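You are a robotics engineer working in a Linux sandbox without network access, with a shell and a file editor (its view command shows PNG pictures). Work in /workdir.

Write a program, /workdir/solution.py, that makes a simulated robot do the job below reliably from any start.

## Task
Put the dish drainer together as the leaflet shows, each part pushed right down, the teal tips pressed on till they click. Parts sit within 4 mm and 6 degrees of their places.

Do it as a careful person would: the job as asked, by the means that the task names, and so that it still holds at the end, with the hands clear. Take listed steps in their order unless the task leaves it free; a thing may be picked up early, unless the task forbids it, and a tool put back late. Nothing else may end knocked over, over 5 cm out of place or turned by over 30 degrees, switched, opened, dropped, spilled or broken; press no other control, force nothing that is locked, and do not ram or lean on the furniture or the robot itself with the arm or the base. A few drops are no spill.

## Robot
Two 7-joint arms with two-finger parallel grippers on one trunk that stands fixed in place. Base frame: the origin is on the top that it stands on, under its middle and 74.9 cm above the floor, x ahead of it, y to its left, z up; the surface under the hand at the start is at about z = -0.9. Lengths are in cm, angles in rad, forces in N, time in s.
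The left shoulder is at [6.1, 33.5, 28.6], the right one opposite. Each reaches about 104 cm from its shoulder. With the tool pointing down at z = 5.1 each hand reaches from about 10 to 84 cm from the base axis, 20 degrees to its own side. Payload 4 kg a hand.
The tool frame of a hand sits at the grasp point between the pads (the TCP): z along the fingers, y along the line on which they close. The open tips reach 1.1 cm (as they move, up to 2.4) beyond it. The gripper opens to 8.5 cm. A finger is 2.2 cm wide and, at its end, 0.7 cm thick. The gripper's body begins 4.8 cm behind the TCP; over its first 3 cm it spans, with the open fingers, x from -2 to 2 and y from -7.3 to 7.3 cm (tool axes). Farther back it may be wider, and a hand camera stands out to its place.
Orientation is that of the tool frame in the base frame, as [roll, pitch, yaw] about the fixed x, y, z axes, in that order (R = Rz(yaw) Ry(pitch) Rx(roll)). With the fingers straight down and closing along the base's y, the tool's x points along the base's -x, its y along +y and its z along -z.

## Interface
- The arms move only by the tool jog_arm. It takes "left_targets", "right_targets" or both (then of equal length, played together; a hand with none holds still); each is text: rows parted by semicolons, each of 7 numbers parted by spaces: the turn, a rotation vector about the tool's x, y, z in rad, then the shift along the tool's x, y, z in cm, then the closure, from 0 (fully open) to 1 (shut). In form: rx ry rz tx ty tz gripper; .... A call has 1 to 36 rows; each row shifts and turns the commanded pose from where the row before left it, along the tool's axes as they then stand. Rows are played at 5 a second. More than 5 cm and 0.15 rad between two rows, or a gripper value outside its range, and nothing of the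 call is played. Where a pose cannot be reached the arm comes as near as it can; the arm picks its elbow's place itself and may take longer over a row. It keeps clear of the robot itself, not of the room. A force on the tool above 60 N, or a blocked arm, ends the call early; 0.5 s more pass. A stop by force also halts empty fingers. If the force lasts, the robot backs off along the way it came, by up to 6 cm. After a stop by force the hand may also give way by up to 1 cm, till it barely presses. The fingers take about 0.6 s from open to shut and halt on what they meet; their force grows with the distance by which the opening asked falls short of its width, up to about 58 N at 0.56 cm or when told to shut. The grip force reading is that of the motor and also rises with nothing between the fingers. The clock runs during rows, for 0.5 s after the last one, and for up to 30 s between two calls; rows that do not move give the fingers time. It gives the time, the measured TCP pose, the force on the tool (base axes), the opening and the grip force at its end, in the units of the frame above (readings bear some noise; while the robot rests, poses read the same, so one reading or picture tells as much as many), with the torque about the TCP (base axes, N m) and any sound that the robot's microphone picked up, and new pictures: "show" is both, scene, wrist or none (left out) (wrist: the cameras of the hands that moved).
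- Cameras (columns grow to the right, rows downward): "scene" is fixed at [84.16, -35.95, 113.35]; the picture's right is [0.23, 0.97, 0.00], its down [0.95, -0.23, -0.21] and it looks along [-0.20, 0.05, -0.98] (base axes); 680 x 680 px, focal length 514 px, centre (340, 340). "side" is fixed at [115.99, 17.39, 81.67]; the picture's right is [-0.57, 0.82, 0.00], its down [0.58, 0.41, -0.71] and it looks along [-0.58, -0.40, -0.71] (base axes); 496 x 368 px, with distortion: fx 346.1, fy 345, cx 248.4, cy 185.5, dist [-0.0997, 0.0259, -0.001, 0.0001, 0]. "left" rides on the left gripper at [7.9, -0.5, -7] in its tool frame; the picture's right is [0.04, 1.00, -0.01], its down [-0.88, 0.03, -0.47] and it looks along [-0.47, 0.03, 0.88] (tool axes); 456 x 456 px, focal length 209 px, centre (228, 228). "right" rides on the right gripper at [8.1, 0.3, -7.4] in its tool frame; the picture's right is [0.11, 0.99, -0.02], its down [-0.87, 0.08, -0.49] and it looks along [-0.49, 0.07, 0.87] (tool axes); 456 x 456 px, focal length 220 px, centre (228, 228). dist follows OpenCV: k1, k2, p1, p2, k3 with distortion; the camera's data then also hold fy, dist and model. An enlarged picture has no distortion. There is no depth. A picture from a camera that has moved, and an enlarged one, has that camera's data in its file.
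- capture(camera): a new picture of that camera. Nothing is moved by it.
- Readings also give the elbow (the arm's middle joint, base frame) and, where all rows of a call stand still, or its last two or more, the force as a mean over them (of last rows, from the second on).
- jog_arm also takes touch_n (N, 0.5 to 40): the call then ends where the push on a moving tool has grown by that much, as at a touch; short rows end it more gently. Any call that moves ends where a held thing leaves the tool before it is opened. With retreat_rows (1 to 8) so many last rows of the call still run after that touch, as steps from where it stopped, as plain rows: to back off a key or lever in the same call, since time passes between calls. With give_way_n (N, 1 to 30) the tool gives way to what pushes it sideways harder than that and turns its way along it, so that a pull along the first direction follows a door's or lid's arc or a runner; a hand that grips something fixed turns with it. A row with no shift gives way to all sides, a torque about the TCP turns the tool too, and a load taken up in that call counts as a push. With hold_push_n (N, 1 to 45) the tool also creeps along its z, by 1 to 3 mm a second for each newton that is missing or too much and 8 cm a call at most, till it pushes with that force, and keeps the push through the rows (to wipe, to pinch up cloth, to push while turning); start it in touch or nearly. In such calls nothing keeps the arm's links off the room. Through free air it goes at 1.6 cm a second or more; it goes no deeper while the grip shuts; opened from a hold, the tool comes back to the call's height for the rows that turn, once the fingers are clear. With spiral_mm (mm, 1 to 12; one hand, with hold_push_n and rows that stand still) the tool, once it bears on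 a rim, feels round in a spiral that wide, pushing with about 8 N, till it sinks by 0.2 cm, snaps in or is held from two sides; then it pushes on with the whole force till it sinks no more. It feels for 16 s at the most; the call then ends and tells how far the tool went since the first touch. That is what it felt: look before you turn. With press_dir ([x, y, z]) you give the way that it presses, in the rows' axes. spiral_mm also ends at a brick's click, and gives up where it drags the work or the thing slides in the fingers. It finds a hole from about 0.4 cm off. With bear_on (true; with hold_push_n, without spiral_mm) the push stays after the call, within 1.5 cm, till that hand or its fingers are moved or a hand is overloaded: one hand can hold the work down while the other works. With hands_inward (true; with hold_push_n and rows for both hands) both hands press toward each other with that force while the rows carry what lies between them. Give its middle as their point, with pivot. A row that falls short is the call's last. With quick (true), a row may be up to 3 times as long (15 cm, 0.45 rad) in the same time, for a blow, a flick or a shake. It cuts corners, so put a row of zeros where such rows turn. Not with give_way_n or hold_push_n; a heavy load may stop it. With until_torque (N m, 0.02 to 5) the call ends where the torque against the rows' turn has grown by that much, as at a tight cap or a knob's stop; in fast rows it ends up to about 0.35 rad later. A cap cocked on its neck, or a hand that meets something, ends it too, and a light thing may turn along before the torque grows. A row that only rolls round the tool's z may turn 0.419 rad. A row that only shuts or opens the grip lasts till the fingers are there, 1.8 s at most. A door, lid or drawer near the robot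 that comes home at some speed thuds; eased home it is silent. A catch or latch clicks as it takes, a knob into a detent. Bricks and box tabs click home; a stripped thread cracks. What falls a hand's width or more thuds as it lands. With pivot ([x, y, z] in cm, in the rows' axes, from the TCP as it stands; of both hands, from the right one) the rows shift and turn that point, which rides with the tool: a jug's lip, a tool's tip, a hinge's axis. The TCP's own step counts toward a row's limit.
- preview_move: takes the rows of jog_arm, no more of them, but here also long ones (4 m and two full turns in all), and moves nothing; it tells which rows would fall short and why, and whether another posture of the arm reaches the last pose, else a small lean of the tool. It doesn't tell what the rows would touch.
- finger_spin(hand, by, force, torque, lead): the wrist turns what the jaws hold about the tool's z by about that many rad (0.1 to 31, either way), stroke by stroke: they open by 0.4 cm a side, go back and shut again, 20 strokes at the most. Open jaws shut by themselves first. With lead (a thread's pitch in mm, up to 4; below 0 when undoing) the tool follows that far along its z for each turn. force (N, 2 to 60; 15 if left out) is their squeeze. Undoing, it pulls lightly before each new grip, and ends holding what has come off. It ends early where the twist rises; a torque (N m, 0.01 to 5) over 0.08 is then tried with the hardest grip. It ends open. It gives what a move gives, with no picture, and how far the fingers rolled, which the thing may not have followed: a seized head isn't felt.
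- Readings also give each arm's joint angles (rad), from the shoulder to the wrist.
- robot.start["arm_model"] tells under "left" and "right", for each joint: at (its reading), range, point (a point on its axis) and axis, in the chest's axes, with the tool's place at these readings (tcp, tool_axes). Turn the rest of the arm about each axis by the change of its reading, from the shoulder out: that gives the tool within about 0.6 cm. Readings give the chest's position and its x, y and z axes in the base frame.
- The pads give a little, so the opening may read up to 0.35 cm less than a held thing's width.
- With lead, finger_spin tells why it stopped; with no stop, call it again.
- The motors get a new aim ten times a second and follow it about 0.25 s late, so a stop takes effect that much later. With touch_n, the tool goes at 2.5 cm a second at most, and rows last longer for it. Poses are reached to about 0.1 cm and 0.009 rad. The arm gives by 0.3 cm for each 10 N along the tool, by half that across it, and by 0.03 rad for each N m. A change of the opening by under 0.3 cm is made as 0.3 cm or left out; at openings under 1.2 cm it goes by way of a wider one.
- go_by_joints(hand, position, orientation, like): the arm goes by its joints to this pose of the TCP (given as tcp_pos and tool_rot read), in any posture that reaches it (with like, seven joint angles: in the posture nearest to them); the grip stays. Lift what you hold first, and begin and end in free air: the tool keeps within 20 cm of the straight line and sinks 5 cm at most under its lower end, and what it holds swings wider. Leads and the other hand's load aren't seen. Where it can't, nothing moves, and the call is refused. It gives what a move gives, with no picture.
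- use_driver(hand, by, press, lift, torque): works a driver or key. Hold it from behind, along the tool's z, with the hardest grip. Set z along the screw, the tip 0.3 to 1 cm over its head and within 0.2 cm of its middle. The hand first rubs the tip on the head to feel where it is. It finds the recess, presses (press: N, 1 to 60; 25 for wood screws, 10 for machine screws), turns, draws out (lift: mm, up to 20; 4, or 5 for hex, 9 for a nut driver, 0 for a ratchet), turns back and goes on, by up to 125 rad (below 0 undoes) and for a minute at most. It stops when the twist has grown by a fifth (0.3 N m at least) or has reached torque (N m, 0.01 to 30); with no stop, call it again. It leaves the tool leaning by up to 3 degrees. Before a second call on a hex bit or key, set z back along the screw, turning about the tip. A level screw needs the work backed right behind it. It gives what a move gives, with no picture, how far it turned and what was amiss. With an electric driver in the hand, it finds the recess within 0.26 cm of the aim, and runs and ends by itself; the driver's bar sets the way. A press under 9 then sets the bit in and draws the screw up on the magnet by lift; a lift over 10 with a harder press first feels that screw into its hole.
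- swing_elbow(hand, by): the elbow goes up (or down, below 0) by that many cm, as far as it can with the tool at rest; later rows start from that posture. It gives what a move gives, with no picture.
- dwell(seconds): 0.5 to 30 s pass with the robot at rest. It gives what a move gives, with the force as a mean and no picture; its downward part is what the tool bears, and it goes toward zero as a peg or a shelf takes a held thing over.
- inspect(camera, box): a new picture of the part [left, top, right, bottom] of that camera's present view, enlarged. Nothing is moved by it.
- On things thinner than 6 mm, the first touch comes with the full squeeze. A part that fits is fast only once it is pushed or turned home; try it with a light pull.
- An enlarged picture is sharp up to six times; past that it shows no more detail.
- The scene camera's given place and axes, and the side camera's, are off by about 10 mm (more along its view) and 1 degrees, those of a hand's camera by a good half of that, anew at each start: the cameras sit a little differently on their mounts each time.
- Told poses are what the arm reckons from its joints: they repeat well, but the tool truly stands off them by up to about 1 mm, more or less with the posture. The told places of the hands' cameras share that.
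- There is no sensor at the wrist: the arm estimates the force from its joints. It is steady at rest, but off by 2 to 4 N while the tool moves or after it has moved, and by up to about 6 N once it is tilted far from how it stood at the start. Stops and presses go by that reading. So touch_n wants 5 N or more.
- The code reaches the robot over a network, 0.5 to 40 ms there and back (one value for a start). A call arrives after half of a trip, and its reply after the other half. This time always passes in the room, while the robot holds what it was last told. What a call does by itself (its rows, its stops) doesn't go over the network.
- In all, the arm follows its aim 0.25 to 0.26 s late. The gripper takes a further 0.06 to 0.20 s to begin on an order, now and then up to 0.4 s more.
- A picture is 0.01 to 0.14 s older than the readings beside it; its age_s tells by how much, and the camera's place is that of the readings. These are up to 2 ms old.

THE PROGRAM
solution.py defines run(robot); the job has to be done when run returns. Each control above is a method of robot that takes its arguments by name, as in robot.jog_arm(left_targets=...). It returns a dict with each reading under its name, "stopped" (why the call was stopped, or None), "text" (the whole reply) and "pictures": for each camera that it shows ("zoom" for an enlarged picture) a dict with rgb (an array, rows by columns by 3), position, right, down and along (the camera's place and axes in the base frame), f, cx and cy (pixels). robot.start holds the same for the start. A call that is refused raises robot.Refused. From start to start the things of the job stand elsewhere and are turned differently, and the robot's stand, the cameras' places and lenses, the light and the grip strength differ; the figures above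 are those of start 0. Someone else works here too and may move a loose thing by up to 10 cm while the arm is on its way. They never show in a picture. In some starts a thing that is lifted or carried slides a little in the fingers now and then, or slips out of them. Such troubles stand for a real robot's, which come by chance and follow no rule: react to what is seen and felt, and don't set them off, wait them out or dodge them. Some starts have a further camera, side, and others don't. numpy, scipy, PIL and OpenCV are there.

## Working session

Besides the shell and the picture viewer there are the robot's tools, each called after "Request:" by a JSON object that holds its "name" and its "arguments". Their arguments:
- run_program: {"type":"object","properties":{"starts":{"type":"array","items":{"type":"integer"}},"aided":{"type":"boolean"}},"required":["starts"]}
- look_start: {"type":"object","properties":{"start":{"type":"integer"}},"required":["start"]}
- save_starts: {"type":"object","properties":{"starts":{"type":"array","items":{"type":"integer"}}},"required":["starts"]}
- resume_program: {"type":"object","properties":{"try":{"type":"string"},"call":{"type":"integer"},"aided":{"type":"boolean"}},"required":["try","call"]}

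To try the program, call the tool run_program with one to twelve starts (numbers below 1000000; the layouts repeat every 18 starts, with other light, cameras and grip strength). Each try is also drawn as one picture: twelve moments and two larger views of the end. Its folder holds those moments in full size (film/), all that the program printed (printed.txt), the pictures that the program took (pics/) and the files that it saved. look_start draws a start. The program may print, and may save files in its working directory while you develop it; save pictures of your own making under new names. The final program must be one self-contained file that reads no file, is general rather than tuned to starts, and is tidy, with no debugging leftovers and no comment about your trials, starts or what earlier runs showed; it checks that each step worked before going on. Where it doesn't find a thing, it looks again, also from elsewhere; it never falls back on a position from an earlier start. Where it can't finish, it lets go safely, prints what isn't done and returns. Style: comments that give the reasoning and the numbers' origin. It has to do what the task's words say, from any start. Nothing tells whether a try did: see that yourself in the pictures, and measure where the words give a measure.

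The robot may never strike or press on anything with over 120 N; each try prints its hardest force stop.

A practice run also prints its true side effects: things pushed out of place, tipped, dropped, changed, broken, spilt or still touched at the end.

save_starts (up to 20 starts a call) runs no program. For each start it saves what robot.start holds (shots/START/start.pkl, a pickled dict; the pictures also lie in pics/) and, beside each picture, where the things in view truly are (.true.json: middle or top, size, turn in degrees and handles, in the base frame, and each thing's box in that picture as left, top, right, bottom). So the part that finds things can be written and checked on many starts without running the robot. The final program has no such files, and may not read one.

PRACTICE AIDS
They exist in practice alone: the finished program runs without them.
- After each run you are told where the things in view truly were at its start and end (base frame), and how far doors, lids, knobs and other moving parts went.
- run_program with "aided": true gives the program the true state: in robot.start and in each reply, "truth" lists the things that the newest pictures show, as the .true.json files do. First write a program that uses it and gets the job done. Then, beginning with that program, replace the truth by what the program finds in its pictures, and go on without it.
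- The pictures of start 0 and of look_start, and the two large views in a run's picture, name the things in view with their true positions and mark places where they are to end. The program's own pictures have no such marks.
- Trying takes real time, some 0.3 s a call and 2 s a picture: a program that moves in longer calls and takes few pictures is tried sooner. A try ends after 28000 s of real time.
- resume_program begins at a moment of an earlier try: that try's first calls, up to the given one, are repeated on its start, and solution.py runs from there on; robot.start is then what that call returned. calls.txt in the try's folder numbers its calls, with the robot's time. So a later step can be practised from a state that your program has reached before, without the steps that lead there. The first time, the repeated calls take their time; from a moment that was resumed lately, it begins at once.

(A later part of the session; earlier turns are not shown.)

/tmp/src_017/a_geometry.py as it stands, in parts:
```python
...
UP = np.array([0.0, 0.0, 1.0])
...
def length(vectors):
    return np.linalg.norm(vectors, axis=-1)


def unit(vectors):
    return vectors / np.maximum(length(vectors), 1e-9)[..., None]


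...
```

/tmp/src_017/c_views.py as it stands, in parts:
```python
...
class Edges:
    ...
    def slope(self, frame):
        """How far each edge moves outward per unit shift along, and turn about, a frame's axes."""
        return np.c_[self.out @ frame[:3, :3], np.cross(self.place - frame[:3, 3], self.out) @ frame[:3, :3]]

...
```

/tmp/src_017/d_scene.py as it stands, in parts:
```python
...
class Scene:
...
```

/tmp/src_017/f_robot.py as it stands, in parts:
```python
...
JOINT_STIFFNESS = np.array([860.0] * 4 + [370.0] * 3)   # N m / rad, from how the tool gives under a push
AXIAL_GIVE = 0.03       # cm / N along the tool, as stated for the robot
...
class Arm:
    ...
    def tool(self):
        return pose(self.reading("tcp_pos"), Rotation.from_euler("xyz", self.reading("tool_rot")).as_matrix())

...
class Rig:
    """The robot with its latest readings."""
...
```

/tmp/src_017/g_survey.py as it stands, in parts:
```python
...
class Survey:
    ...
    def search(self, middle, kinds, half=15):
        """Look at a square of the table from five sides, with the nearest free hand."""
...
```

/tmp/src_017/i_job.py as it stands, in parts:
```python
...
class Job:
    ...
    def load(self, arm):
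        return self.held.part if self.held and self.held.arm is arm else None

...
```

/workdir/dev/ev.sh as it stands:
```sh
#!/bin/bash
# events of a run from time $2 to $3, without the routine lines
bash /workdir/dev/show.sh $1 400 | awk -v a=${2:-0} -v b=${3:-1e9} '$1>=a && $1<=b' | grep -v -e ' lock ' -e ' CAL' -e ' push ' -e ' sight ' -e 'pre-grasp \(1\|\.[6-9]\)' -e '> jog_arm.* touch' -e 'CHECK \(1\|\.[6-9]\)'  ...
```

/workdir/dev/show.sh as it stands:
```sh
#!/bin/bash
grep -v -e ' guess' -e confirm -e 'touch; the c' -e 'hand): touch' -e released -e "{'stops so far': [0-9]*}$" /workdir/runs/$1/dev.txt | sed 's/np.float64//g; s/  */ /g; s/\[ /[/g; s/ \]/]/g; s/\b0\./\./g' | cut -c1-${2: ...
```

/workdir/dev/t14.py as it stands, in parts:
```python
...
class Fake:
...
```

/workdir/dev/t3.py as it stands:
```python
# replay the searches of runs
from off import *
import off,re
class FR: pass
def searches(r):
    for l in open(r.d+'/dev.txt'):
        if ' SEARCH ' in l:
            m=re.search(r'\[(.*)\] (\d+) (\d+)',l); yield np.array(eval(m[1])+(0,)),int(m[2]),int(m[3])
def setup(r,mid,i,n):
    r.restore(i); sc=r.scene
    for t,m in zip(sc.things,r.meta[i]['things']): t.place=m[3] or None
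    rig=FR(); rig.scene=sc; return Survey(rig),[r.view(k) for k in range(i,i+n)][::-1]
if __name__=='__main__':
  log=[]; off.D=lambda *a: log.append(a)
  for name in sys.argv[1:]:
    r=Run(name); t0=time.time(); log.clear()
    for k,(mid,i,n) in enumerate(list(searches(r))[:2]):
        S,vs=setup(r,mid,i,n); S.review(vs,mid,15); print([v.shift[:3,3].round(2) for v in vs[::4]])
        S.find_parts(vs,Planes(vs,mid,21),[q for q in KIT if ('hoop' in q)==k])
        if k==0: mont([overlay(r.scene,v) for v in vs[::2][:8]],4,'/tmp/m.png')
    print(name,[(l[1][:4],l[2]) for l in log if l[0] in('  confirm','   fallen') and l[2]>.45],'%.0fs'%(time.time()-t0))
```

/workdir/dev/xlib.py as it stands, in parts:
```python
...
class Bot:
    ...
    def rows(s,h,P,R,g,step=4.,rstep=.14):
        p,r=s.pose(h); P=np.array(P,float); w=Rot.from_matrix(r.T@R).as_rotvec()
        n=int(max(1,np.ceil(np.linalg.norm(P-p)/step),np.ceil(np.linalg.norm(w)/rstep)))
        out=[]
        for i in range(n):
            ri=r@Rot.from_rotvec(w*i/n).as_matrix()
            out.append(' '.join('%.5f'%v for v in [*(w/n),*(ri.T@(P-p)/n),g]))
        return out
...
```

```bash
cd /workdir && cat dev/off.py dev/common.py | cut -c1-220; sed -n '30,118p;275,354p' src/f_robot.py
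```

```text
from common import *
import time,sys
for _f in sorted(glob.glob('/workdir/src/[a-z]_*.py')): exec(compile(open(_f).read(),_f,'exec'))
np.set_printoptions(precision=3,suppress=True,linewidth=200,legacy='1.25')
def D(*a): print(*a)
NAMES={'drainer base':'base','tall black hoop':'tall hoop','low teal hoop':'low hoop','cutlery holder':'holder','black peg':'peg','teal tip':'tip','black divider':'divider'}
def true_things(T):
    return [Thing(NAMES[t['name']],pose(t['centre'][:2]+[t['foot_top_z'][0]],(0,0,np.radians(t['yaw']+90*('hoop' in t['name']))))) for t in T if t['name'] in NAMES]
class Run:
    def __init__(s,d):
        s.d=d=glob.glob('/workdir/runs/'+d)[0]; s.meta,s.calls=pickle.load(open(d+'/log.pkl','rb'))
        s.files=sorted(glob.glob(d+'/pics/*_zoom.png'),key=lambda f:int(os.path.basename(f).split('_')[0])); s.start=int(d.split('start')[1].split('_')[0])
        s.scene=Scene()
        L=[i for i in starts() if i%18==s.start%18][0]; s.T=sorted(truth(L),key=lambda t:t['name']!='drainer base')
    def view(s,i):
        m=s.meta[i]; v=View(loadpic(s.files[i]),m['camera'],s.scene.mounts,m['tools'],Shape(**m['robot'])); v.station=m['station']; v.n=i; return v
    def views(s,c0,c1): return [s.view(i) for i,m in enumerate(s.meta) if c0<=m['call']<=c1]
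    def restore(s,i):
        m=s.meta[i]; s.scene.mounts.update(m['mounts']); s.scene.scale=m['scale']; s.scene.things=[]
        for k,f,h,p in m['things']:
            t=Thing(k,f.copy()); t.hand=h; s.scene.things.append(t)
def overlay(sc,v,things=None,gain=1.):
    im=np.clip(v.rgb*gain,0,255).astype(np.uint8)
    for t in sc.things if things is None else things:
        e=sc.edges(t,v)
        if len(e):
            o,c=e.measure(.15)
            for p,oo,cc in zip(v.project(e.place),o,c): cv2.circle(im,(int(p[0]*16),int(p[1]*16)),10,(0,255,0) if cc>.4 and abs(oo)<max(.06,.8*v.pixel_at(e.place)) else (255,0,0),-1,cv2.LINE_AA,4)
    cv2.putText(im,f'{v.n} {v.camera}',(3,14),0,.5,(255,255,0),1)
    return cv2.resize(im,(456,456*im.shape[0]//im.shape[1]),interpolation=cv2.INTER_AREA)
import json,pickle,numpy as np,glob,os,cv2
def starts(): return sorted(int(x) for x in os.listdir('/workdir/shots'))
def load(i): return pickle.load(open(f'/workdir/shots/{i}/start.pkl','rb'))
def truth(i):
    th={}
    for f in glob.glob(f'/workdir/shots/{i}/pics/*.true.json'):
        for t in json.load(open(f))['things']:
            th[(t['name'],tuple(t['centre']))]=t
    return list(th.values())
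def loadpic(f):
    f=f.replace('.png','')
    p=json.load(open(f+'.json'))
    for k in ('position','right','down','along','dist'):
        if k in p: p[k]=np.array(p[k],float)
    p['rgb']=cv2.imread(f+'.png')[:,:,::-1].copy()
    return p
def mont(ims,cols,out,rgb=True):
    h=max(i.shape[0] for i in ims); w=max(i.shape[1] for i in ims)
    L=[]
    for i in ims:
        if i.ndim==2: i=np.dstack([i]*3)
        c=np.zeros((h,w,3),np.uint8); c[:i.shape[0],:i.shape[1]]=i; L.append(c)
    while len(L)%cols: L.append(np.zeros_like(L[0]))
    m=np.vstack([np.hstack(L[i:i+cols]) for i in range(0,len(L),cols)])
    cv2.imwrite(out,m[:,:,::-1] if rgb else m)
    return pointing_down((*tool[:2, 3], height), yaw_of(tool))


class Arm:
    def __init__(self, rig, side, model, chest):
        self.rig, self.side = rig, side
        self.zero, self.limits = np.array(model["at"]), np.array(model["range"])
        self.points = apply(chest, model["point"])
        self.axes = unit(np.array(model["axis"]) @ chest[:3, :3].T)
        self.zero_tool = chest @ pose(model["tcp"], Rotation.from_matrix(np.array(model["tool_axes"]).T).as_matrix())
        self.shoulder = np.append(self.points[0, :2], self.points[1, 2])
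        self.asked_opening, self.push = min(self.opening, WIDE), 0.0
        # Rows add to the commanded pose, which is not told. It is kept here as the running
        # mean of the readings, each of which scatters round it by some 0.4 mm.
        self.aim, self.readings_in_aim = self.tool, 1

    def reading(self, name):
        return self.rig.state[f"{self.side}_{name}"]

    @property
    def tool(self):
        return pose(self.reading("tcp_pos"), Rotation.from_euler("xyz", self.reading("tool_rot")).as_matrix())

    @property
    def joints(self):
        return np.array(self.reading("joint angles"))

    @property
    def opening(self):
        return self.reading("gripper_width")

    # ---- Kinematics

    def chain(self, joints):
        """The tool's pose and each joint's point and axis at these angles."""
        frame, points, axes = np.eye(4), [], []
        for point, axis, change in zip(self.points, self.axes, joints - self.zero):
            points.append(apply(frame, point))
            axes.append(frame[:3, :3] @ axis)
            turn = cv2.Rodrigues(axis * change)[0]
            frame = frame @ pose(point - turn @ point, turn)
        return frame @ self.zero_tool, np.array(points), np.array(axes)

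    def slope(self, joints):
        """The tool's pose, and how it shifts (m) and turns for each radian of each joint."""
        tool, points, axes = self.chain(joints)
        return tool, np.r_[np.cross(axes, tool[:3, 3] - points).T / 100, axes.T]

    def bearing(self, place):
        return np.arctan2(*(np.asarray(place)[1::-1] - self.shoulder[1::-1]))

    def twist(self, tool):
        """The camera's yaw off straight outward; the last joint is about mid-range at 0."""
        return wrap(yaw_of(tool) - self.bearing(tool[:3, 3]))

    def stretch(self, tool):
        return length(apply(tool, [0, 0, -WRIST_TO_TCP]) - self.shoulder)

    def reaches(self, tool):
        """Whether no joint is near its end, and the upper arm rises enough to pass over a leaflet."""
        if abs(self.twist(tool)) > 2.6 or length((self.within_reach(tool) - tool)[:3, 3]) > 0.15:
            return False
        joints = self.upright_posture(tool)
        return joints[1] < 1.2 and (abs(joints[4:]) < self.limits[4:, 1] - 0.15).all()

    def within_reach(self, tool):
        """The pose, shifted level toward or away from the shoulder if the arm needs that."""
        *level, height = apply(tool, [0, 0, -WRIST_TO_TCP]) - self.shoulder
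        nearest, farthest = np.sqrt(np.maximum(np.square([ARM_FOLD, ARM_REACH]) - height ** 2, 24 ** 2))
        level, outward = np.array(level), unit(tool[:2, 3] - self.shoulder[:2])
        shift = outward * max(nearest - level @ outward, 0) - unit(level) * max(length(level) - farthest, 0)
        return pose((*shift, 0)) @ tool

    def upright_posture(self, tool):
        """The joint angles for a pose, with the elbow straight up and the forearm least rolled."""
        wrist = apply(tool, [0, 0, -WRIST_TO_TCP])
        span, bearing, links = self.stretch(tool), self.bearing(wrist), np.array([UPPER_ARM, FOREARM])
        corners = np.arccos(np.clip((links ** 2 + span ** 2 - links[::-1] ** 2) / (2 * links * span), -1, 1))
        upper, fore = np.arccos((wrist - self.shoulder)[2] / span) + corners * [-1, 1]      # from the vertical
        hand = turned(y=-fore) @ turned(z=-bearing) @ tool
        roll = wrap(2 * np.arctan2(hand[1, 2], hand[0, 2])) / 2
        hand, sense = turned(z=-roll) @ hand, np.sign(self.axes[0, 2])     # the arms are mirror images
        return np.array([sense * bearing, upper, 0, fore - upper, -sense * roll,
                         np.arctan2(hand[0, 2], hand[2, 2]), sense * np.arctan2(hand[1, 0], -hand[1, 1])])

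    def sag(self, joints):
        """How much higher the elbow could stand with the hand where it is."""
        shoulder, elbow, wrist = self.chain(joints)[1][[1, 3, 5]]
        line = unit(wrist - shoulder)
        self.clicks = 0     # how many the microphone has picked up
        for side, arm in self.arms.items():
            scene.brackets[side] = inverse(arm.tool) @ self.lenses[side].told

    def other(self, arm):
        return self.arms["left" if arm.side == "right" else "right"]

    def nearest(self, point):
        """Both arms, the one nearer to a point first."""
        return sorted(self.arms.values(), key=lambda arm: length(point - arm.shoulder))

    def frame_of(self, thing):
        return self.arms[thing.hand].tool @ thing.frame if thing.hand else thing.frame

    def call(self, name, **arguments):
        try:
            reply = getattr(self.robot, name)(**arguments)
        except self.robot.Refused as refusal:
            raise Trouble(f"{name} was refused: {refusal}") from refusal
        self.state.update(reply)
        self.clicks += any(sound in str(reply.get("heard")) for sound in ("snap", "click"))
        return reply

    def shape(self):
        """Both arms as they stand, a millimetre stouter, to tell what they hide."""
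        shapes = []
        for side, arm in self.arms.items():
            _, points, _ = arm.chain(arm.joints)
            shapes += [self.scene.hand(side, arm.opening).at(arm.tool),
                       Shape.of([rod(points[a], points[b], 6, ROUGH) for a, b in ((1, 3), (3, 5))])]
        whole = Shape.joined(shapes)
        whole.half = whole.half + 0.1
        return whole

    def lens(self, camera):
        """The camera's whole field as it now stands."""
        self.lenses[camera].told = self.arms[camera].tool @ self.scene.brackets[camera]
        return self.lenses[camera]

    def sees(self, camera, point):
        """Whether a point is well within a camera's field, with no part of the robot close before it."""
        lens = self.lens(camera)
        ring = point + 6 * np.array([[0, 0, 0], [1, 0, 0], [-1, 0, 0], [0, 1, 0], [0, -1, 0], [0, 0, 2]])
        own_hand = self.scene.hand(camera, self.arms[camera].opening).at(self.arms[camera].tool)
        return bool(lens.holds(lens.project(ring), 10).all() and (own_hand.cast(lens.eye, unit(ring - lens.eye))[0] < 0).all())

    def look(self, camera, points=None, margin=1.0, finest=None):
        """Enlarged views that hold the points (or the whole field).

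        With finest, the part is split into tiles till a pixel spans no more than that many cm.
        """
        lens = self.lens(camera)
        size = np.array(lens.rgb.shape[1::-1], float)
        low, high, depth = np.zeros(2), size, 50.0
        if points is not None:
            depths = apply(inverse(lens.frame), points)[:, 2]
            if depths.min() < 1:
                return []
            pixels, depth = lens.project(points), np.median(depths)
            low = np.maximum(pixels.min(0) - margin * lens.f / depth, 0)
            high = np.minimum(pixels.max(0) + margin * lens.f / depth, size)
            if (high - low).min() < 4:
                return []
        side = min((high - low).max(), size.min())
        if finest:
            side /= np.ceil(side * depth / lens.f / size.min() / finest)
        counts = np.ceil((high - low) / side - 0.01).astype(int)
        side = np.clip(side * 1.04, size.max() / 6, size.min())     # sharp up to six times
        views, tools, robot = [], {name: arm.tool for name, arm in self.arms.items()}, self.shape()
        for tile in np.ndindex(*counts):
            corner = np.clip(low + (high - low) * (np.array(tile) + 0.5) / counts - side / 2, 0, size - side)
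            reply = self.call("inspect", camera=camera, box=[int(v) for v in (*corner, *corner + side)])
            views.append(View(reply["pictures"]["zoom"], camera, self.scene.mounts, tools, robot))
        last = self.last_views.get(camera)
        for view in views:
            view.station = camera, self.state["t"]
            if last and abs(view.told - last.told).max() < 0.05:    # the arm has not moved, nor has its error
                view.shift = last.shift
            self.last_views[camera] = view
        return views
```

```bash
cd /workdir/dev && cat > drift2.py <<'E'
from t14 import *
rig=Rig(Fake(0),Scene()); rows={}
for d in sorted(sum((glob.glob('/workdir/runs/'+a) for a in sys.argv[1:]),[])):
    _,C=pickle.load(open(d+'/log.pkl','rb')); cur=None
    for l in open(d+'/dev.txt'):
        w=l.split()
        if '=== PLAN' in l or '=== TAMP' in l: cur=w[3]+' '+(w[5] if w[6]!='hoop' else 'hoop')
        m=cur and re.search(r' (push (\d+)|touch \S+) \[([^\]]*)\]',l)
        if m:
            n,k,r,_=C[int(w[1][1:])-1]; s='left' if 'left_targets' in k else 'right'
            if r.get('heard'): continue
            arm=rig.arms[s]; tool,slope=arm.slope(np.array(r[s+'_joint angles']))
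            g=(100*(slope@(slope[2]/JOINT_STIFFNESS))[:3])*[1,1,0]; ax=AXIAL_GIVE*tool[2,2]*tool[:3,2]*[1,1,0]
            u=unit(g); v=np.array([float(q) for q in m[3].split()]); F=np.array(r[s+'_force'])
            rows.setdefault(cur,[]).append((int(m[2] or 0),length(g),ax@u,v@u,F[2],F@u,v@np.cross(UP,u),ax@np.cross(UP,u)))
for k,R in rows.items():
    R=np.array(R); print(k,'g %.3f'%R[:,1].mean(),' '.join('%d:n%d off%+.2f Fz%.1f Fu%+.1f |'%(f,(s:=R[:,0]==f).sum(),*R[s,3:6].mean(0)) for f in (0,12,20,26,31) if (R[:,0]==f).any()))
    R=R[R[:,0]>0]
    if len(R)>20:
        A=np.c_[R[:,0]*R[:,1],R[:,0]*R[:,2],np.ones(len(R))]; print('   radial',np.linalg.lstsq(A,R[:,3],rcond=None)[0],'tangential',np.linalg.lstsq((R[:,0]*R[:,7])[:,None],R[:,6],rcond=None)[0])
E
python3 drift2.py '016*' '017*' '018*' | cut -c1-260
```

```text
PLAN hoop g 0.024 0:n120 off+0.02 Fz0.7 Fu-0.0 | 12:n149 off-0.01 Fz10.9 Fu+0.6 | 20:n155 off-0.04 Fz18.9 Fu+0.5 | 26:n15 off-0.11 Fz23.5 Fu+0.5 | 31:n2 off-0.41 Fz29.4 Fu-2.9 |
   radial [-0.184 -0.414  0.041] tangential [-0.152]
TAMP hoop g 0.021 0:n6 off+0.01 Fz2.0 Fu-0.3 | 12:n6 off-0.05 Fz11.7 Fu+1.0 | 20:n6 off-0.09 Fz20.4 Fu+0.2 | 26:n7 off-0.10 Fz25.8 Fu+0.2 | 31:n6 off-0.12 Fz31.0 Fu-0.2 |
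   radial [ -0.005 -22.019  -0.068] tangential [-8.706]
PLAN holder g 0.026 0:n19 off+0.03 Fz0.5 Fu-0.5 | 12:n19 off-0.02 Fz10.3 Fu+0.6 | 20:n19 off-0.03 Fz18.9 Fu+0.7 |
   radial [-0.058 -4.251  0.003] tangential [-0.546]
PLAN divider g 0.020 0:n21 off+0.04 Fz1.2 Fu-0.3 | 12:n21 off+0.00 Fz11.7 Fu+0.5 | 20:n53 off-0.03 Fz16.0 Fu+1.0 | 26:n45 off-0.05 Fz19.2 Fu+0.8 | 31:n28 off-0.05 Fz27.2 Fu-0.1 |
   radial [-0.131  0.022  0.022] tangential [-0.176]
PLAN peg g 0.030 0:n81 off+0.06 Fz0.9 Fu-0.1 | 12:n90 off+0.01 Fz11.0 Fu+1.3 | 20:n108 off-0.01 Fz18.8 Fu+1.0 | 26:n37 off-0.06 Fz23.9 Fu+0.7 | 31:n19 off-0.04 Fz28.2 Fu+1.1 |
   radial [-0.139  0.055  0.07 ] tangential [-1.197]
PLAN tip g 0.026 0:n81 off+0.10 Fz1.5 Fu+0.1 | 12:n66 off-0.05 Fz11.6 Fu+0.8 | 20:n50 off-0.10 Fz18.8 Fu+0.5 | 26:n48 off-0.15 Fz23.4 Fu+0.3 | 31:n17 off-0.15 Fz28.2 Fu-0.1 |
   radial [-0.268 -0.099  0.03 ] tangential [-0.541]
TAMP tip g 0.023 0:n18 off+0.09 Fz1.3 Fu+0.0 | 12:n18 off-0.04 Fz11.9 Fu+0.3 | 20:n17 off-0.07 Fz19.6 Fu+0.5 | 26:n14 off-0.08 Fz26.2 Fu+0.2 | 31:n7 off-0.08 Fz31.0 Fu+0.7 |
   radial [ -0.    -11.686  -0.048] tangential [-1.479]
TAMP divider g 0.022 0:n1 off+0.05 Fz0.3 Fu+0.3 | 12:n1 off-0.06 Fz13.0 Fu+2.1 | 20:n1 off-0.04 Fz20.3 Fu+1.4 | 26:n1 off-0.07 Fz27.1 Fu+1.4 | 31:n1 off-0.03 Fz30.3 Fu+0.7 |
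TAMP peg g 0.023 0:n1 off+0.02 Fz1.6 Fu+1.0 | 12:n1 off-0.06 Fz11.3 Fu+0.7 | 20:n1 off-0.03 Fz19.9 Fu+0.9 | 26:n1 off-0.02 Fz25.4 Fu+1.9 | 31:n1 off-0.14 Fz29.5 Fu+0.4 |
TAMP holder g 0.023 0:n1 off+0.03 Fz2.2 Fu+0.3 | 12:n1 off-0.03 Fz12.3 Fu+0.9 | 20:n1 off-0.04 Fz20.1 Fu+2.0 | 26:n1 off-0.03 Fz26.5 Fu+0.6 | 31:n1 off-0.02 Fz31.4 Fu+0.6 |
```

Request:
{"name": "save_starts", "arguments": {"starts": [19,35,23,28,24,34]}}

```text
shots/19: start.pkl, pics/000_scene.true.json, pics/000_right.true.json, pics/000_left.true.json, pics/000_side.true.json
shots/35: start.pkl, pics/000_scene.true.json, pics/000_right.true.json, pics/000_left.true.json, pics/000_side.true.json
shots/23: start.pkl, pics/000_scene.true.json, pics/000_right.true.json, pics/000_left.true.json, pics/000_side.true.json
shots/28: start.pkl, pics/000_scene.true.json, pics/000_right.true.json, pics/000_left.true.json, pics/000_side.true.json
shots/24: start.pkl, pics/000_scene.true.json, pics/000_right.true.json, pics/000_left.true.json, pics/000_side.true.json
shots/34: start.pkl, pics/000_scene.true.json, pics/000_right.true.json, pics/000_left.true.json, pics/000_side.true.json
```

```bash
cd /workdir && W=170 bash dev/ev.sh 018_start28 600 2600 | grep -v -e lookout -e confirm | head -90
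```

```text
 609.2 #512 SEARCH [56.9, .83] 230 20
 609.2 #512 FOUND peg 1.0 405 [64.7 5.55 .18] up [. 1. -.]
 609.2 #512 === PLAN 9 peg left cost .2 at [56.5 20.4 .13] lean .00 .00 open 2.8 [. . 1.15]
 642.0 #522 gripped 1.2 of 1.24 [.3, 1.2, .7] [-.00 .00 .05]
 656.4 #535 touch 1.65 [.06 .01 1.64] [-1.1, .5, 1.7]
 669.0 #548 === PLAN 10 peg left cost .0 at [68.0 21.7 .15] lean .00 .00 open 2.8 [. . 1.15]
 681.1 #557 gripped 1.24 of 1.24 [1.0, .5, 1.0] [.05 .04 .11]
 695.1 #570 touch 1.64 [.04 -.03 1.64] [.9, 1.0, .9]
 707.7 #583 RELAY 0
 717.8 #587 SPOT left [40. 45.0 -.46] .12
 717.8 #587 === PLAN 11 peg left cost 1.6 at [64.7 5.55 .18] lean .16 .16 open 2.8 [-.80 . 2.15]
 741.4 #598 gripped 1.2 of 1.24 [.4, .0, .9] [-.14 .01 .29]
 759.5 #604 set down -.28
 781.7 #634 SEARCH [35.2, 45.1] 278 20
 781.7 #634 === PLAN 11 peg left cost 4.5 at [35.2 45.1 .35] lean .79 .78 open 2.8 [.80 . 2.15]
 802.2 #645 gripped 1.24 of 1.24 [1.9, -.2, -.1] [.19 -.03 .13]
 815.0 #649 swung .5 [-.02 .48 -.39 1.92 -1.13 .39 1.79] [-.02 .00 .14]
 826.7 #661 touch -.09 [.02 -.01 -.08] [-2.0, .3, 1.0]
 836.7 #670 BASE refound .71 [-.05 .03 .05] .00
 836.7 #672 === PLAN 12 tip left cost 1.4 at [62.8 24.6 .13] lean .16 .16 open 3.4 [. . 2.14]
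 857.3 #682 gripped 1.77 of 1.76 [-.5, .3, 1.0] [-.00 .05 .01]
 871.7 #695 touch .53 [.02 .01 .52] [.4, .5, 1.5]
 874.8 #697 > jog_arm {'hold_push_n': 20, 'press_dir': [.17, .00, .98]} {'heard': 'snap'}
 881.3 #706 === PLAN 13 tip left cost .3 at [55.8 25.9 .12] lean .00 .00 open 3.4 [. . 1.84]
 895.9 #715 gripped 1.77 of 1.76 [.4, -.7, .8] [.03 .01 -.03]
 909.6 #728 touch .48 [.07 -.08 .48] [.7, -.1, .3]
 912.6 #730 > jog_arm {'hold_push_n': 20, 'press_dir': [.00, .00, .99]} {'heard': 'snap'}
 918.9 #739 === PLAN 14 tip left cost .3 at [66.9 27.6 .13] lean .00 .00 open 3.4 [. . 1.84]
 933.1 #747 gripped 1.77 of 1.76 [1.2, .9, .1] [.03 -.00 -.00]
 937.8 #750 TROUBLE the left arm stopped in row 6 (left hand): the held thing left the tool; the commanded pose is now the measured one
 937.8 #750 DROPPED at [63.3 17.2 15.6]
 960.0 #777 SEARCH [63.2, 17.2] 338 20
 960.0 #777 FOUND tip .65 188 [63.6 27.5 -.01] up [-. -. 1.]
 960.0 #777 === PLAN 14 tip left cost .5 at [63.6 27.5 -.01] lean .00 .00 open 3.4 [. . 1.84]
 996.6 #782 pre-grasp .59 69 [.04 .00 -.] [-. -. .]
1001.7 #785 pre-grasp .49 75 [.04 .01 -.] [-.00 . -.]
1006.2 #788 gripped 2.21 of 1.76 [.5, -.3, -.5] [.07 -.03 .05]
1008.6 #790 TROUBLE the fingers missed the tip
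1031.3 #818 SEARCH [63.6, 27.5] 360 20
1031.3 #818 === PLAN 14 tip left cost .6 at [63.5 27.6 -.01] lean .00 .00 open 3.4 [. . 1.84]
1044.3 #822 pre-grasp .59 69 [.08 .01 -.] [-. -. .]
1049.8 #825 pre-grasp .56 75 [.02 -.01 -.] [-. -. .]
1054.2 #828 gripped 1.77 of 1.76 [-.8, .5, 1.0] [.04 -.04 -.01]
1060.4 #835 SLID ((.52), 36) 5.8 10.5
1064.5 #841 SLID ((.5), 60) 6.0 16.0
1067.2 #844 SLID ((.26), 23) -1.34 14.5
1071.5 #847 touch 1.54 [.04 -.05 1.55] [.8, .0, .9]
1081.5 #854 > jog_arm {} {'left hand out of reach, approached as far as the arm can': 'row 3 (row 3: the arm would meet the other arm; short by .7 cm and .0 rad)'}
1081.5 #854 TROUBLE the left arm did not reach its goal
1082.2 #855 > jog_arm {} {'left hand out of reach, approached as far as the arm can': 'row 1 (row 1: the arm would meet the other arm; short by .6 cm and .0 rad)'}
1107.5 #882 SEARCH [56.1, -3.58] 392 20
1107.5 #882 gone? tip .17 296 [56.1 -3.58 11.2]
1137.4 #907 SEARCH [57.7, -34.5] 412 20
1159.7 #932 SEARCH [82.1, -3.58] 432 20
1182.8 #958 SEARCH [69.1, 18.9] 452 20
1206.0 #983 SEARCH [43.1, 18.9] 472 20
1245.3 #1009 SEARCH [30.1, -3.58] 492 20
1273.3 #1034 SEARCH [43.1, -26.1] 512 20
1298.0 #1059 SEARCH [69.1, -26.1] 532 20
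1321.6 #1085 SEARCH [59.4, 27.5] 552 20
1321.6 #1085 FOUND tip .56 145 [31.6 -11.4 2.68] up [. .19 .98]
1321.6 #1085 === PLAN 14 tip left cost 2.2 at [50.0 23.4 .05] lean .31 .32 open 3.4 [. . 2.34]
1350.8 #1095 gripped 1.73 of 1.76 [.8, .6, 1.5] [-.09 -.02 -.01]
1365.6 #1108 touch .02 [.11 -.12 .02] [1.3, .3, 1.5]
1370.5 #1116 RELAY 0
1381.2 #1120 SPOT right [36. -40.8 -.38] .16
1381.2 #1120 === PLAN 15 tip right cost 11.1 at [31.6 -11.4 2.68] lean .04 .16 open 3.4 [. . 1.84]
1405.8 #1129 pre-grasp .52 60 [-.01 .02 -.] [. -.00 -.00]
1409.2 #1132 TROUBLE the hand met something on its way down to the tip
1428.5 #1160 SEARCH [31.6, -11.6] 587 20
1428.5 #1160 gone? tip .38 184 [31.5 -11.4 2.68]
1464.8 #1186 SEARCH [32.1, 3.89] 607 20
1499.9 #1212 SEARCH [49.1, -2.89] 627 20
1533.0 #1237 SEARCH [57.7, -34.6] 647 20
1553.0 #1262 SEARCH [57.6, -11.6] 667 20
1583.3 #1288 SEARCH [44.6, 10.8] 687 20
1614.4 #1313 SEARCH [22.0, 10.8] 707 20
1640.7 #1339 SEARCH [22.0, -11.6] 727 20
1663.5 #1364 SEARCH [22.0, -34.1] 747 20
1678.0 #1389 SEARCH [44.6, -34.1] 767 20
1700.2 #1415 SEARCH [59.4, 27.5] 787 20
1700.2 #1415 FOUND tip .7 99 [29.3 -15.8 4.94] up [-. 1. .03]
1700.2 #1415 RELAY 0
1714.3 #1418 SPOT right [36. -40.9 -.47] .16
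1714.3 #1418 === PLAN 15 tip right cost 14.0 at [29.3 -15.8 4.94] lean .75 .79 open 3.4 [. . 1.84]
1745.4 #1434 gripped .0 of 1.76 [-.9, .9, 6.2] [.28 -.06 .28]
1747.8 #1436 TROUBLE the fingers missed the tip
1774.6 #1465 SEARCH [30.0, -16.5] 810 20
1774.6 #1465 gone? tip .31 204 [29.4 -15.8 4.94]
1798.2 #1490 SEARCH [49.1, -2.90] 830 20
```

```bash
cd /workdir && W=150 bash dev/ev.sh 018_start28 1800 4200 | grep -v -e lookout -e confirm -e SEARCH -e RELAY -e SPOT | head -60; echo; grep -A14 "960.0 #777 SEARCH" runs/018_start28/dev.txt | cut -c1-150
```

```text
1963.5 #1668 FOUND tip .65 109 [28.8 -12.0 3.16] up [. .92 .37]
1976.7 #1671 === PLAN 15 tip right cost 12.8 at [28.8 -12.0 3.16] lean .56 .63 open 3.4 [. . 1.84]
1992.1 #1675 pre-grasp .5 60 [-.02 .09 -.] [. . -.00]
2003.3 #1680 TROUBLE the hand met something on its way down to the tip
2026.5 #1709 gone? tip .45 204 [28.8 -11.9 3.16]
2275.3 #1939 FOUND tip .65 141 [28.3 -16.8 5.21] up [. .93 -.35]
2291.1 #1942 === PLAN 15 tip right cost 11.3 at [28.3 -16.8 5.21] lean .36 .00 open 3.4 [. . 1.84]
2302.3 #1945 pre-grasp .44 54 [-.05 .00 -.] [. . .00]
2319.4 #1956 pre-grasp .23 62 [.00 .00 -.] [. . .00]
2319.4 #1956 TROUBLE the tip is no longer where it was
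2546.3 #2187 FOUND tip .66 100 [28.0 -12.2 3.23] up [-. .91 .39]
2559.2 #2190 === PLAN 15 tip right cost 12.7 at [28.0 -12.2 3.23] lean .53 .63 open 3.4 [. . 1.84]
2574.4 #2194 pre-grasp .46 59 [.00 .08 -.] [-. . .00]
2588.8 #2202 TROUBLE the hand met something on its way down to the tip
2610.9 #2230 gone? tip .44 196 [28.0 -12.1 3.23]
2859.1 #2461 FOUND tip .61 155 [27.4 -12.4 2.92] up [. .98 .18]
2873.3 #2464 === PLAN 15 tip right cost 13.3 at [27.4 -12.4 2.92] lean .75 .63 open 3.4 [. . 1.84]
2889.5 #2468 pre-grasp .48 29 [-.00 -.00 -.] [. -. .00]
2900.6 #2472 TROUBLE the hand met something on its way down to the tip
2922.7 #2500 gone? tip .5 213 [27.4 -12.4 2.92]
3127.9 #2704 FOUND tip .66 89 [27.1 -12.3 3.19] up [-. .90 .42]
3143.7 #2707 === PLAN 15 tip right cost 12.6 at [27.1 -12.3 3.19] lean .51 .63 open 3.4 [. . 1.84]
3160.7 #2711 pre-grasp .44 59 [-.02 .07 -.] [-. . .00]
3171.9 #2716 TROUBLE the hand met something on its way down to the tip
3194.9 #2744 gone? tip .45 200 [27.0 -12.2 3.19]
3437.8 #2975 FOUND tip .63 148 [26.4 -17.1 5.22] up [-. .96 -.25]
3452.1 #2978 === PLAN 15 tip right cost 11.1 at [26.4 -17.1 5.22] lean .25 .00 open 3.4 [. . 1.84]
3463.1 #2981 pre-grasp .42 55 [.03 -.03 .] [-. -. .00]
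3478.9 #2991 pre-grasp .23 62 [-.03 -.01 -.] [. . .00]
3478.9 #2991 TROUBLE the tip is no longer where it was
3660.9 #3196 FOUND tip .65 89 [24.2 -19.4 5.57] up [. .99 .10]
3675.7 #3199 === PLAN 15 tip right cost 13.6 at [24.2 -19.4 5.57] lean .84 .63 open 3.4 [. . 1.84]
3691.5 #3203 pre-grasp .0 8 [. . .] [. -. .]
3700.8 #3206 pre-grasp .29 49 [-.02 -.01 .00] [. . -.00]
3700.8 #3206 TROUBLE the tip is no longer where it was
3924.8 #3440 FOUND tip .59 119 [29.8 7.34 3.74] up [-. .97 .23]
3936.1 #3442 === PLAN 15 tip left cost 13.5 at [29.8 7.34 3.74] lean .71 .63 open 3.4 [. . 1.84]
3953.3 #3446 pre-grasp .58 59 [-.05 .03 -.] [. -. -.00]
3961.0 #3449 pre-grasp .39 46 [-.00 .04 -.00] [. . -.00]
3969.2 #3456 TROUBLE the hand met something on its way down to the tip
3992.3 #3485 gone? tip .14 253 [29.8 7.41 3.74]
3992.3 #3485 FOUND tip .81 157 [51.1 3.14 3.14] up [-. -. -1.]
4023.9 #3490 REMOVAL tip
4023.9 #3490 === PLAN 15 tip left cost 5.6 at [51.1 3.14 3.14] lean .00 .00 open 3.4 [-.45 . 2.21]
4058.8 #3500 gripped 1.63 of 1.76 [-.3, 2.5, -1.3] [.05 .00 .46]
4075.6 #3506 set down -.47
4099.4 #3538 === PLAN 15 tip left cost 9.1 at [39.9 45.0 1.88] lean .94 .63 open 3.4 [. . 2.34]
4120.4 #3548 gripped 1.63 of 1.76 [2.6, 1.1, -.9] [-.34 .02 .21]
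4141.4 #3555 set down .10
4155.8 #3562 real 5480 s; calls 4165 s of which pictures 805 s (2360)

 960.0 #777 SEARCH [63.298, 17.268] 338 20
 960.0 #777    guesses tip [1.   1.   1.   1.   1.   1.   1.   0.99 0.98 0.96]
 960.0 #777    fallen tip 0.98 215 [50.031 23.472  1.059] up [ 0. -0.  1.] overlap 1.00 gap -0.02
 960.0 #777    fallen tip 0.91 208 [63.689 27.493  0.864] up [ 0.     0.602 -0.799] overlap 0.50 gap -0.22
 960.0 #777    fallen tip 0.65 238 [63.623 27.521  1.072] up [0. 0. 1.] overlap 0.00 gap -0.00
 960.0 #777    fallen tip 0.68 53 [50.194  7.712  2.715] up [0.    0.985 0.17 ] overlap 0.50 gap 0.88
 960.0 #777    fallen tip 0.5 12 [42.325  2.638  1.55 ] up [-0.     0.382  0.924] overlap 0.50 gap -0.44
 960.0 #777    fallen tip 0.47 34 [48.622  5.986  2.005] up [-0. -0.  1.] overlap 0.00 gap -0.00
 960.0 #777    fallen tip 0.29 28 [45.871  7.869  2.005] up [ 0. -0.  1.] overlap 1.00 gap -0.00
 960.0 #777    fallen tip 0.12 17 [43.276  7.92   2.005] up [-0.  0.  1.] overlap 0.00 gap 0.00
 960.0 #777    fallen tip 0.23 30 [41.329  1.301  2.64 ] up [-0.     0.293  0.956] overlap 0.00 gap 0.64
 960.0 #777    fallen tip 0.29 56 [46.832  6.236  2.005] up [0. 0. 1.] overlap 0.50 gap 0.00
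 960.0 #777   FOUND tip 0.65 188 [63.634 27.558 -0.013] up [-0. -0.  1.]
 960.0 #777   missing {}
 960.0 #777 === PLAN 14 tip left cost 0.5 at [63.634 27.558 -0.013] lean 0.00 0.00 open 3.4 [0.    0.    1.842]
```

```bash
cd /workdir && cat src/e_search.py; cat dev/see2.py dev/t12.py
```

```text
# --------------------------------------------------------------------------
# Finding things from scratch. The views are laid onto level planes, and each
# thing's outline is tried there at every place and yaw. The edge fit above then
# refines the best guesses and tells the true ones from the false.
# --------------------------------------------------------------------------

CELL, DIRECTIONS = 0.2, 16      # the planes' grid (half a wire's radius), and edge directions told apart


class Planes:
    """Level slices through what some views show round a middle, out to a half size."""

    def __init__(self, views, middle, half):
        self.views, self.cache = views, {}
        self.corner = np.asarray(middle[:2], float) - half
        self.size = tuple(int(v) for v in np.broadcast_to(2 * np.asarray(half) / CELL, 2))

    def holds(self, point):
        return (abs((point[:2] - self.corner) / CELL / self.size - 0.5) < 0.5).all()

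    def slice(self, feature, height):
        """An array [y, x]: the mean log blue, or how far from dark or teal the least such view is.

        A point inside a dark part looks dark from everywhere, so the last two carve out the parts
        wherever most of the camera stations see them.
        """
        layers, seen = [], collections.defaultdict(bool)
        for view in self.views:
            lens = np.array([[view.f, 0, view.middle[0] - 0.5], [0, view.f, view.middle[1] - 0.5], [0, 0, 1]])
            plane = np.array([[CELL, 0, self.corner[0]], [0, CELL, self.corner[1]], [0, 0, height], [0, 0, 1]])
            red, green, blue = np.moveaxis(view.log_rgb, 2, 0)
            image = red - green if feature == "teal" else red if feature == "dark" else blue
            layers.append(cv2.warpPerspective(image, lens @ inverse(view.frame)[:3] @ plane, self.size,
                                              flags=cv2.INTER_LINEAR | cv2.WARP_INVERSE_MAP, borderValue=np.nan))
            seen[view.station] |= np.isfinite(layers[-1])
        if feature != "blue":
            return np.where(2 * sum(seen.values()) > len(seen), np.fmax.reduce(layers), np.float32("nan"))
        count = np.isfinite(layers).sum(0)
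        return np.where(count > 0, np.nansum(layers, 0) / np.maximum(count, 1), np.nan).astype(np.float32)

    def edge_maps(self, feature, height):
        """For each direction, how clearly the slice rises that way near each second cell (0 to 1)."""
        key = feature, round(height, 1)
        if key not in self.cache:
            layer = self.slice(*key)
            rise = np.nan_to_num([cv2.Sobel(layer, -1, 1, 0), cv2.Sobel(layer, -1, 0, 1)]) / 4
            size = np.hypot(*rise) + 1e-6
            clear = size ** 2 / (size ** 2 + (0.06 if feature == "blue" else 0.15) ** 2)
            maps = []
            for angle in np.arange(DIRECTIONS, dtype=np.float32) * 2 * np.pi / DIRECTIONS:
                agree = np.maximum((rise[0] * np.cos(angle) + rise[1] * np.sin(angle)) / size - 0.7, 0) / 0.3
                maps.append(cv2.dilate(clear * agree, np.ones((3, 3)))[::2, ::2])
            # Print and grain rise every way; taking off the mean leaves them no credit.
            self.cache[key] = np.array(maps) - np.mean(maps, 0)
        return self.cache[key]

    def guesses(self, feature, points, ways, yaws, count):
        """The best (score, pose) for an outline given as points and the ways in which the slice rises."""
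        pad = int(length(points[:, :2]).max() / (2 * CELL)) + 2
        maps = {z: np.pad(self.edge_maps(feature, z), ((0, 0), (pad, pad), (pad, pad))) for z in set(points[:, 2])}
        rows, columns = np.array(maps[points[0, 2]].shape[1:]) - 2 * pad
        scores = np.zeros((len(yaws), rows, columns), np.float32)
        for score, yaw in zip(scores, yaws):
            cells = np.round(apply(turned(z=yaw), points)[:, :2] / (2 * CELL)).astype(int) + pad
            bins = np.round((np.arctan2(ways[:, 1], ways[:, 0]) + yaw) * DIRECTIONS / (2 * np.pi)).astype(int)
            for (x, y), z, direction in zip(cells, points[:, 2], bins % DIRECTIONS):
                score += maps[z][direction, y:y + rows, x:x + columns]
        best = scores.max(0) / len(points)
        peaks = np.argwhere(best == ndimage.maximum_filter(best, 5))
        peaks = peaks[np.argsort(-best[tuple(peaks.T)])[:count]]
        return [(best[y, x], pose((*self.corner + np.array([x, y]) * 2 * CELL, 0), (0, 0, yaws[scores[:, y, x].argmax()])))
                for y, x in peaks]

    def flat_guesses(self, kind, scale, table, yaws=np.arange(0, 2 * np.pi, 0.03), count=1):
        """Guesses for the base or a tray, by the rims and holes that show from above."""
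        edges = Edges(SHAPES[kind].at(pose((0, 0, table)), scale), [], 500 * UP, 1.3)
        points = np.c_[edges.place[:, :2], edges.place[:, 2].round(1)]
        found = self.guesses("blue", points, edges.out * edges.sign[:, None], yaws, count)
        return [(score, raised(frame, table)) for score, frame in found]

    def standing_guesses(self, kind, scale, floor):
        """Guesses for a part that stands upright on a floor, by its cross-sections at a few heights."""
        solid_holder = Shape.of([box((-2.8, -4.5, 0), (2.8, 4.5, HEIGHT["holder"]), TEAL)])
        shape = (solid_holder if kind == "holder" else SHAPES[kind]).at(pose((0, 0, floor)), scale)
        height = HEIGHT[kind] * scale
        levels = floor + (np.array([height / 2]) if kind == "tip" else np.arange(height - 0.4, 2.5, -2.0))
        _, place, tangent, off_face, _ = shape.outline(500 * UP, 0.5)
        ways = unit(np.cross(tangent, UP))
        ways *= np.sign((ways * off_face).sum(1))[:, None]
        points = np.concatenate([np.c_[place[:, :2], np.full(len(place), z)] for z in levels])
        ways = np.tile(ways, (len(levels), 1))
        on_rim = (shape.distance(points - 0.12 * ways) < 0) & (shape.distance(points + 0.3 * ways) > 0.2)
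        yaws = [0.0] if kind in ROUND_KINDS else np.arange(0, np.pi, 0.07)
        found = self.guesses("teal" if kind in TEAL_KINDS else "dark", points[on_rim], ways[on_rim], yaws, 40)
        return [raised(frame, floor) for score, frame in found if score > 0.15]

    def strays(self, kind, scene):
        """A grid [x, y, z], 2 cells fine: 1 in unknown things of a part's colour, -1 in known things."""
        heights = scene.table + np.arange(-1, 36) * 2 * CELL
        teal = np.clip((-0.12 - np.nan_to_num([self.slice("teal", z) for z in heights])) / 0.25, 0, 1)
        if kind in TEAL_KINDS:
            grid = teal
        else:   # Black is what is darker than its surroundings, and not much wider than the part.
            disc = cv2.getStructuringElement(cv2.MORPH_ELLIPSE, (41, 41) if kind == "divider" else (13, 13))
            dark = np.array([self.slice("dark", z) for z in heights])
            dark = np.array([cv2.morphologyEx(layer, cv2.MORPH_BLACKHAT, disc)
                             for layer in np.nan_to_num(dark, nan=np.nanmedian(dark))])
            grid = dark ** 2 / (dark ** 2 + 0.4 ** 2) * (1 - teal)
        grid = ndimage.maximum_filter(grid, (1, 3, 3))[:, ::2, ::2].T.copy()
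        origin = np.append(self.corner, heights[0])
        cells = origin + np.moveaxis(np.indices(grid.shape), 0, -1) * 2 * CELL
        for thing in scene.things:
            near = (length(cells - thing.frame[:3, 3]) < (19 if thing.kind in FLAT_KINDS else 12)) & (not thing.hand)
            near &= cells[..., 2] < scene.shape(thing).corners()[:, 2].max() + 1
            gap = np.concatenate([scene.shape(thing).distance(part) for part in np.array_split(cells[near], 20)])
            halo = -0.1 if thing.kind in FLAT_KINDS else 0.5     # the views carve a known part out too large
            grid[near] = np.minimum(grid[near], np.select([gap < -0.1, gap < halo], [-1, 0], 1))
        grid[..., 0] = -1
        return origin, grid

    def fallen_guesses(self, kind, scene, count):
        """Guesses for a part in any pose, by how well it fills what no known thing accounts for.

        Many poses are thrown at such cells, half of them level, and the best climb uphill at random.
        """
        origin, grid = self.strays(kind, scene)
        seeds = origin + np.argwhere(grid > 0.5) * 2 * CELL
        if not len(seeds):
            return []
        random, throws = np.random.default_rng(0), 200_000
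        from_middle = inverse(scene.middle(kind))
        core = random.permutation(SHAPES[kind].at(from_middle, scene.scale).skin(0.8))[:40, :3]

        def placed(turns, middles):
            return core @ turns.as_matrix().transpose(0, 2, 1) + middles[:, None]

        def fill(turns, middles):
            cells = (placed(turns, middles) - origin) / (2 * CELL)
            # Views from above leave heights vague; of equal poses the lowest is the likeliest.
            return ndimage.map_coordinates(grid, cells.T, order=1, cval=-1).mean(0) - 0.015 * (middles[:, 2] - scene.table)

        angles = Rotation.from_quat(random.normal(size=(throws, 4))).as_euler("xyz")
        angles[::2, :2] = np.round(angles[::2, :2] / (np.pi / 2)) * np.pi / 2
        turns = Rotation.from_euler("xyz", angles)
        middles = random.choice(seeds, throws) - turns.apply(random.choice(core, throws))
        # The best of each 4 cm square, or one large stain would draw them all.
        order = np.argsort(-fill(turns, middles))[:throws // 10]
        squares = middles[order, :2] // 4 @ [1, 1000]
        best = np.concatenate([order[squares == square][:150:3] for square in np.unique(squares)])
        turns, middles = turns[best], middles[best]
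        scores = fill(turns, middles)
        for stride in np.geomspace(1, 0.1, 150):
            new_turns = Rotation.from_rotvec(random.normal(0, 0.2 * stride, middles.shape)) * turns
            new_middles = middles + random.normal(0, 0.6 * stride, middles.shape)
            new_scores = fill(new_turns, new_middles)
            better = (new_scores > scores)[:, None]
            turns = Rotation.from_quat(np.where(better, new_turns.as_quat(), turns.as_quat()))
            middles, scores = np.where(better, new_middles, middles), np.maximum(scores, new_scores)
        points, chosen = placed(turns, middles), []
        for i in np.argsort(-scores):
            rivals = [k for k in chosen if length((middles[k] - middles[i])[:2]) < 4]
            if len(chosen) < count and len(rivals) < (2 if kind == "tip" else 4) and scores[i] > 0.25 and all(
                    length(points[i][:, None] - points[k]).min(1).max() > (2.5 if kind == "holder" else 1.3) for k in rivals):
                chosen.append(i)
        D("   guesses", kind, scores[chosen].round(2))
        return [pose(middles[i], turns[i].as_matrix()) @ from_middle for i in chosen]
import sys; sys.path.insert(0,'/workdir/dev')
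from off import *
r=Run(sys.argv[1]); ims=[]
for c in sys.argv[2:]:
  for v in r.views(int(c),int(c)):
    r.restore(v.n); ims.append(overlay(r.scene,v,None,1.2))
mont(ims,min(4,len(ims)),'/tmp/m.png')
# replay single searches: RUN first_view [first_view ...]
from t3 import *
r=Run(sys.argv[1])
for mid,i,n in searches(r):
    if str(i) in sys.argv[2:]:
        t0=time.time(); print('---',i,mid)
        S,vs=setup(r,mid,i,n); S.review(vs,mid,15)
        fits=S.find_parts(vs,Planes(vs,mid,21),KIT); print('%.0fs'%(time.time()-t0))
        mont([overlay(r.scene,v,None,1.2) for v in vs[:8]],4,'/tmp/m.png')
```

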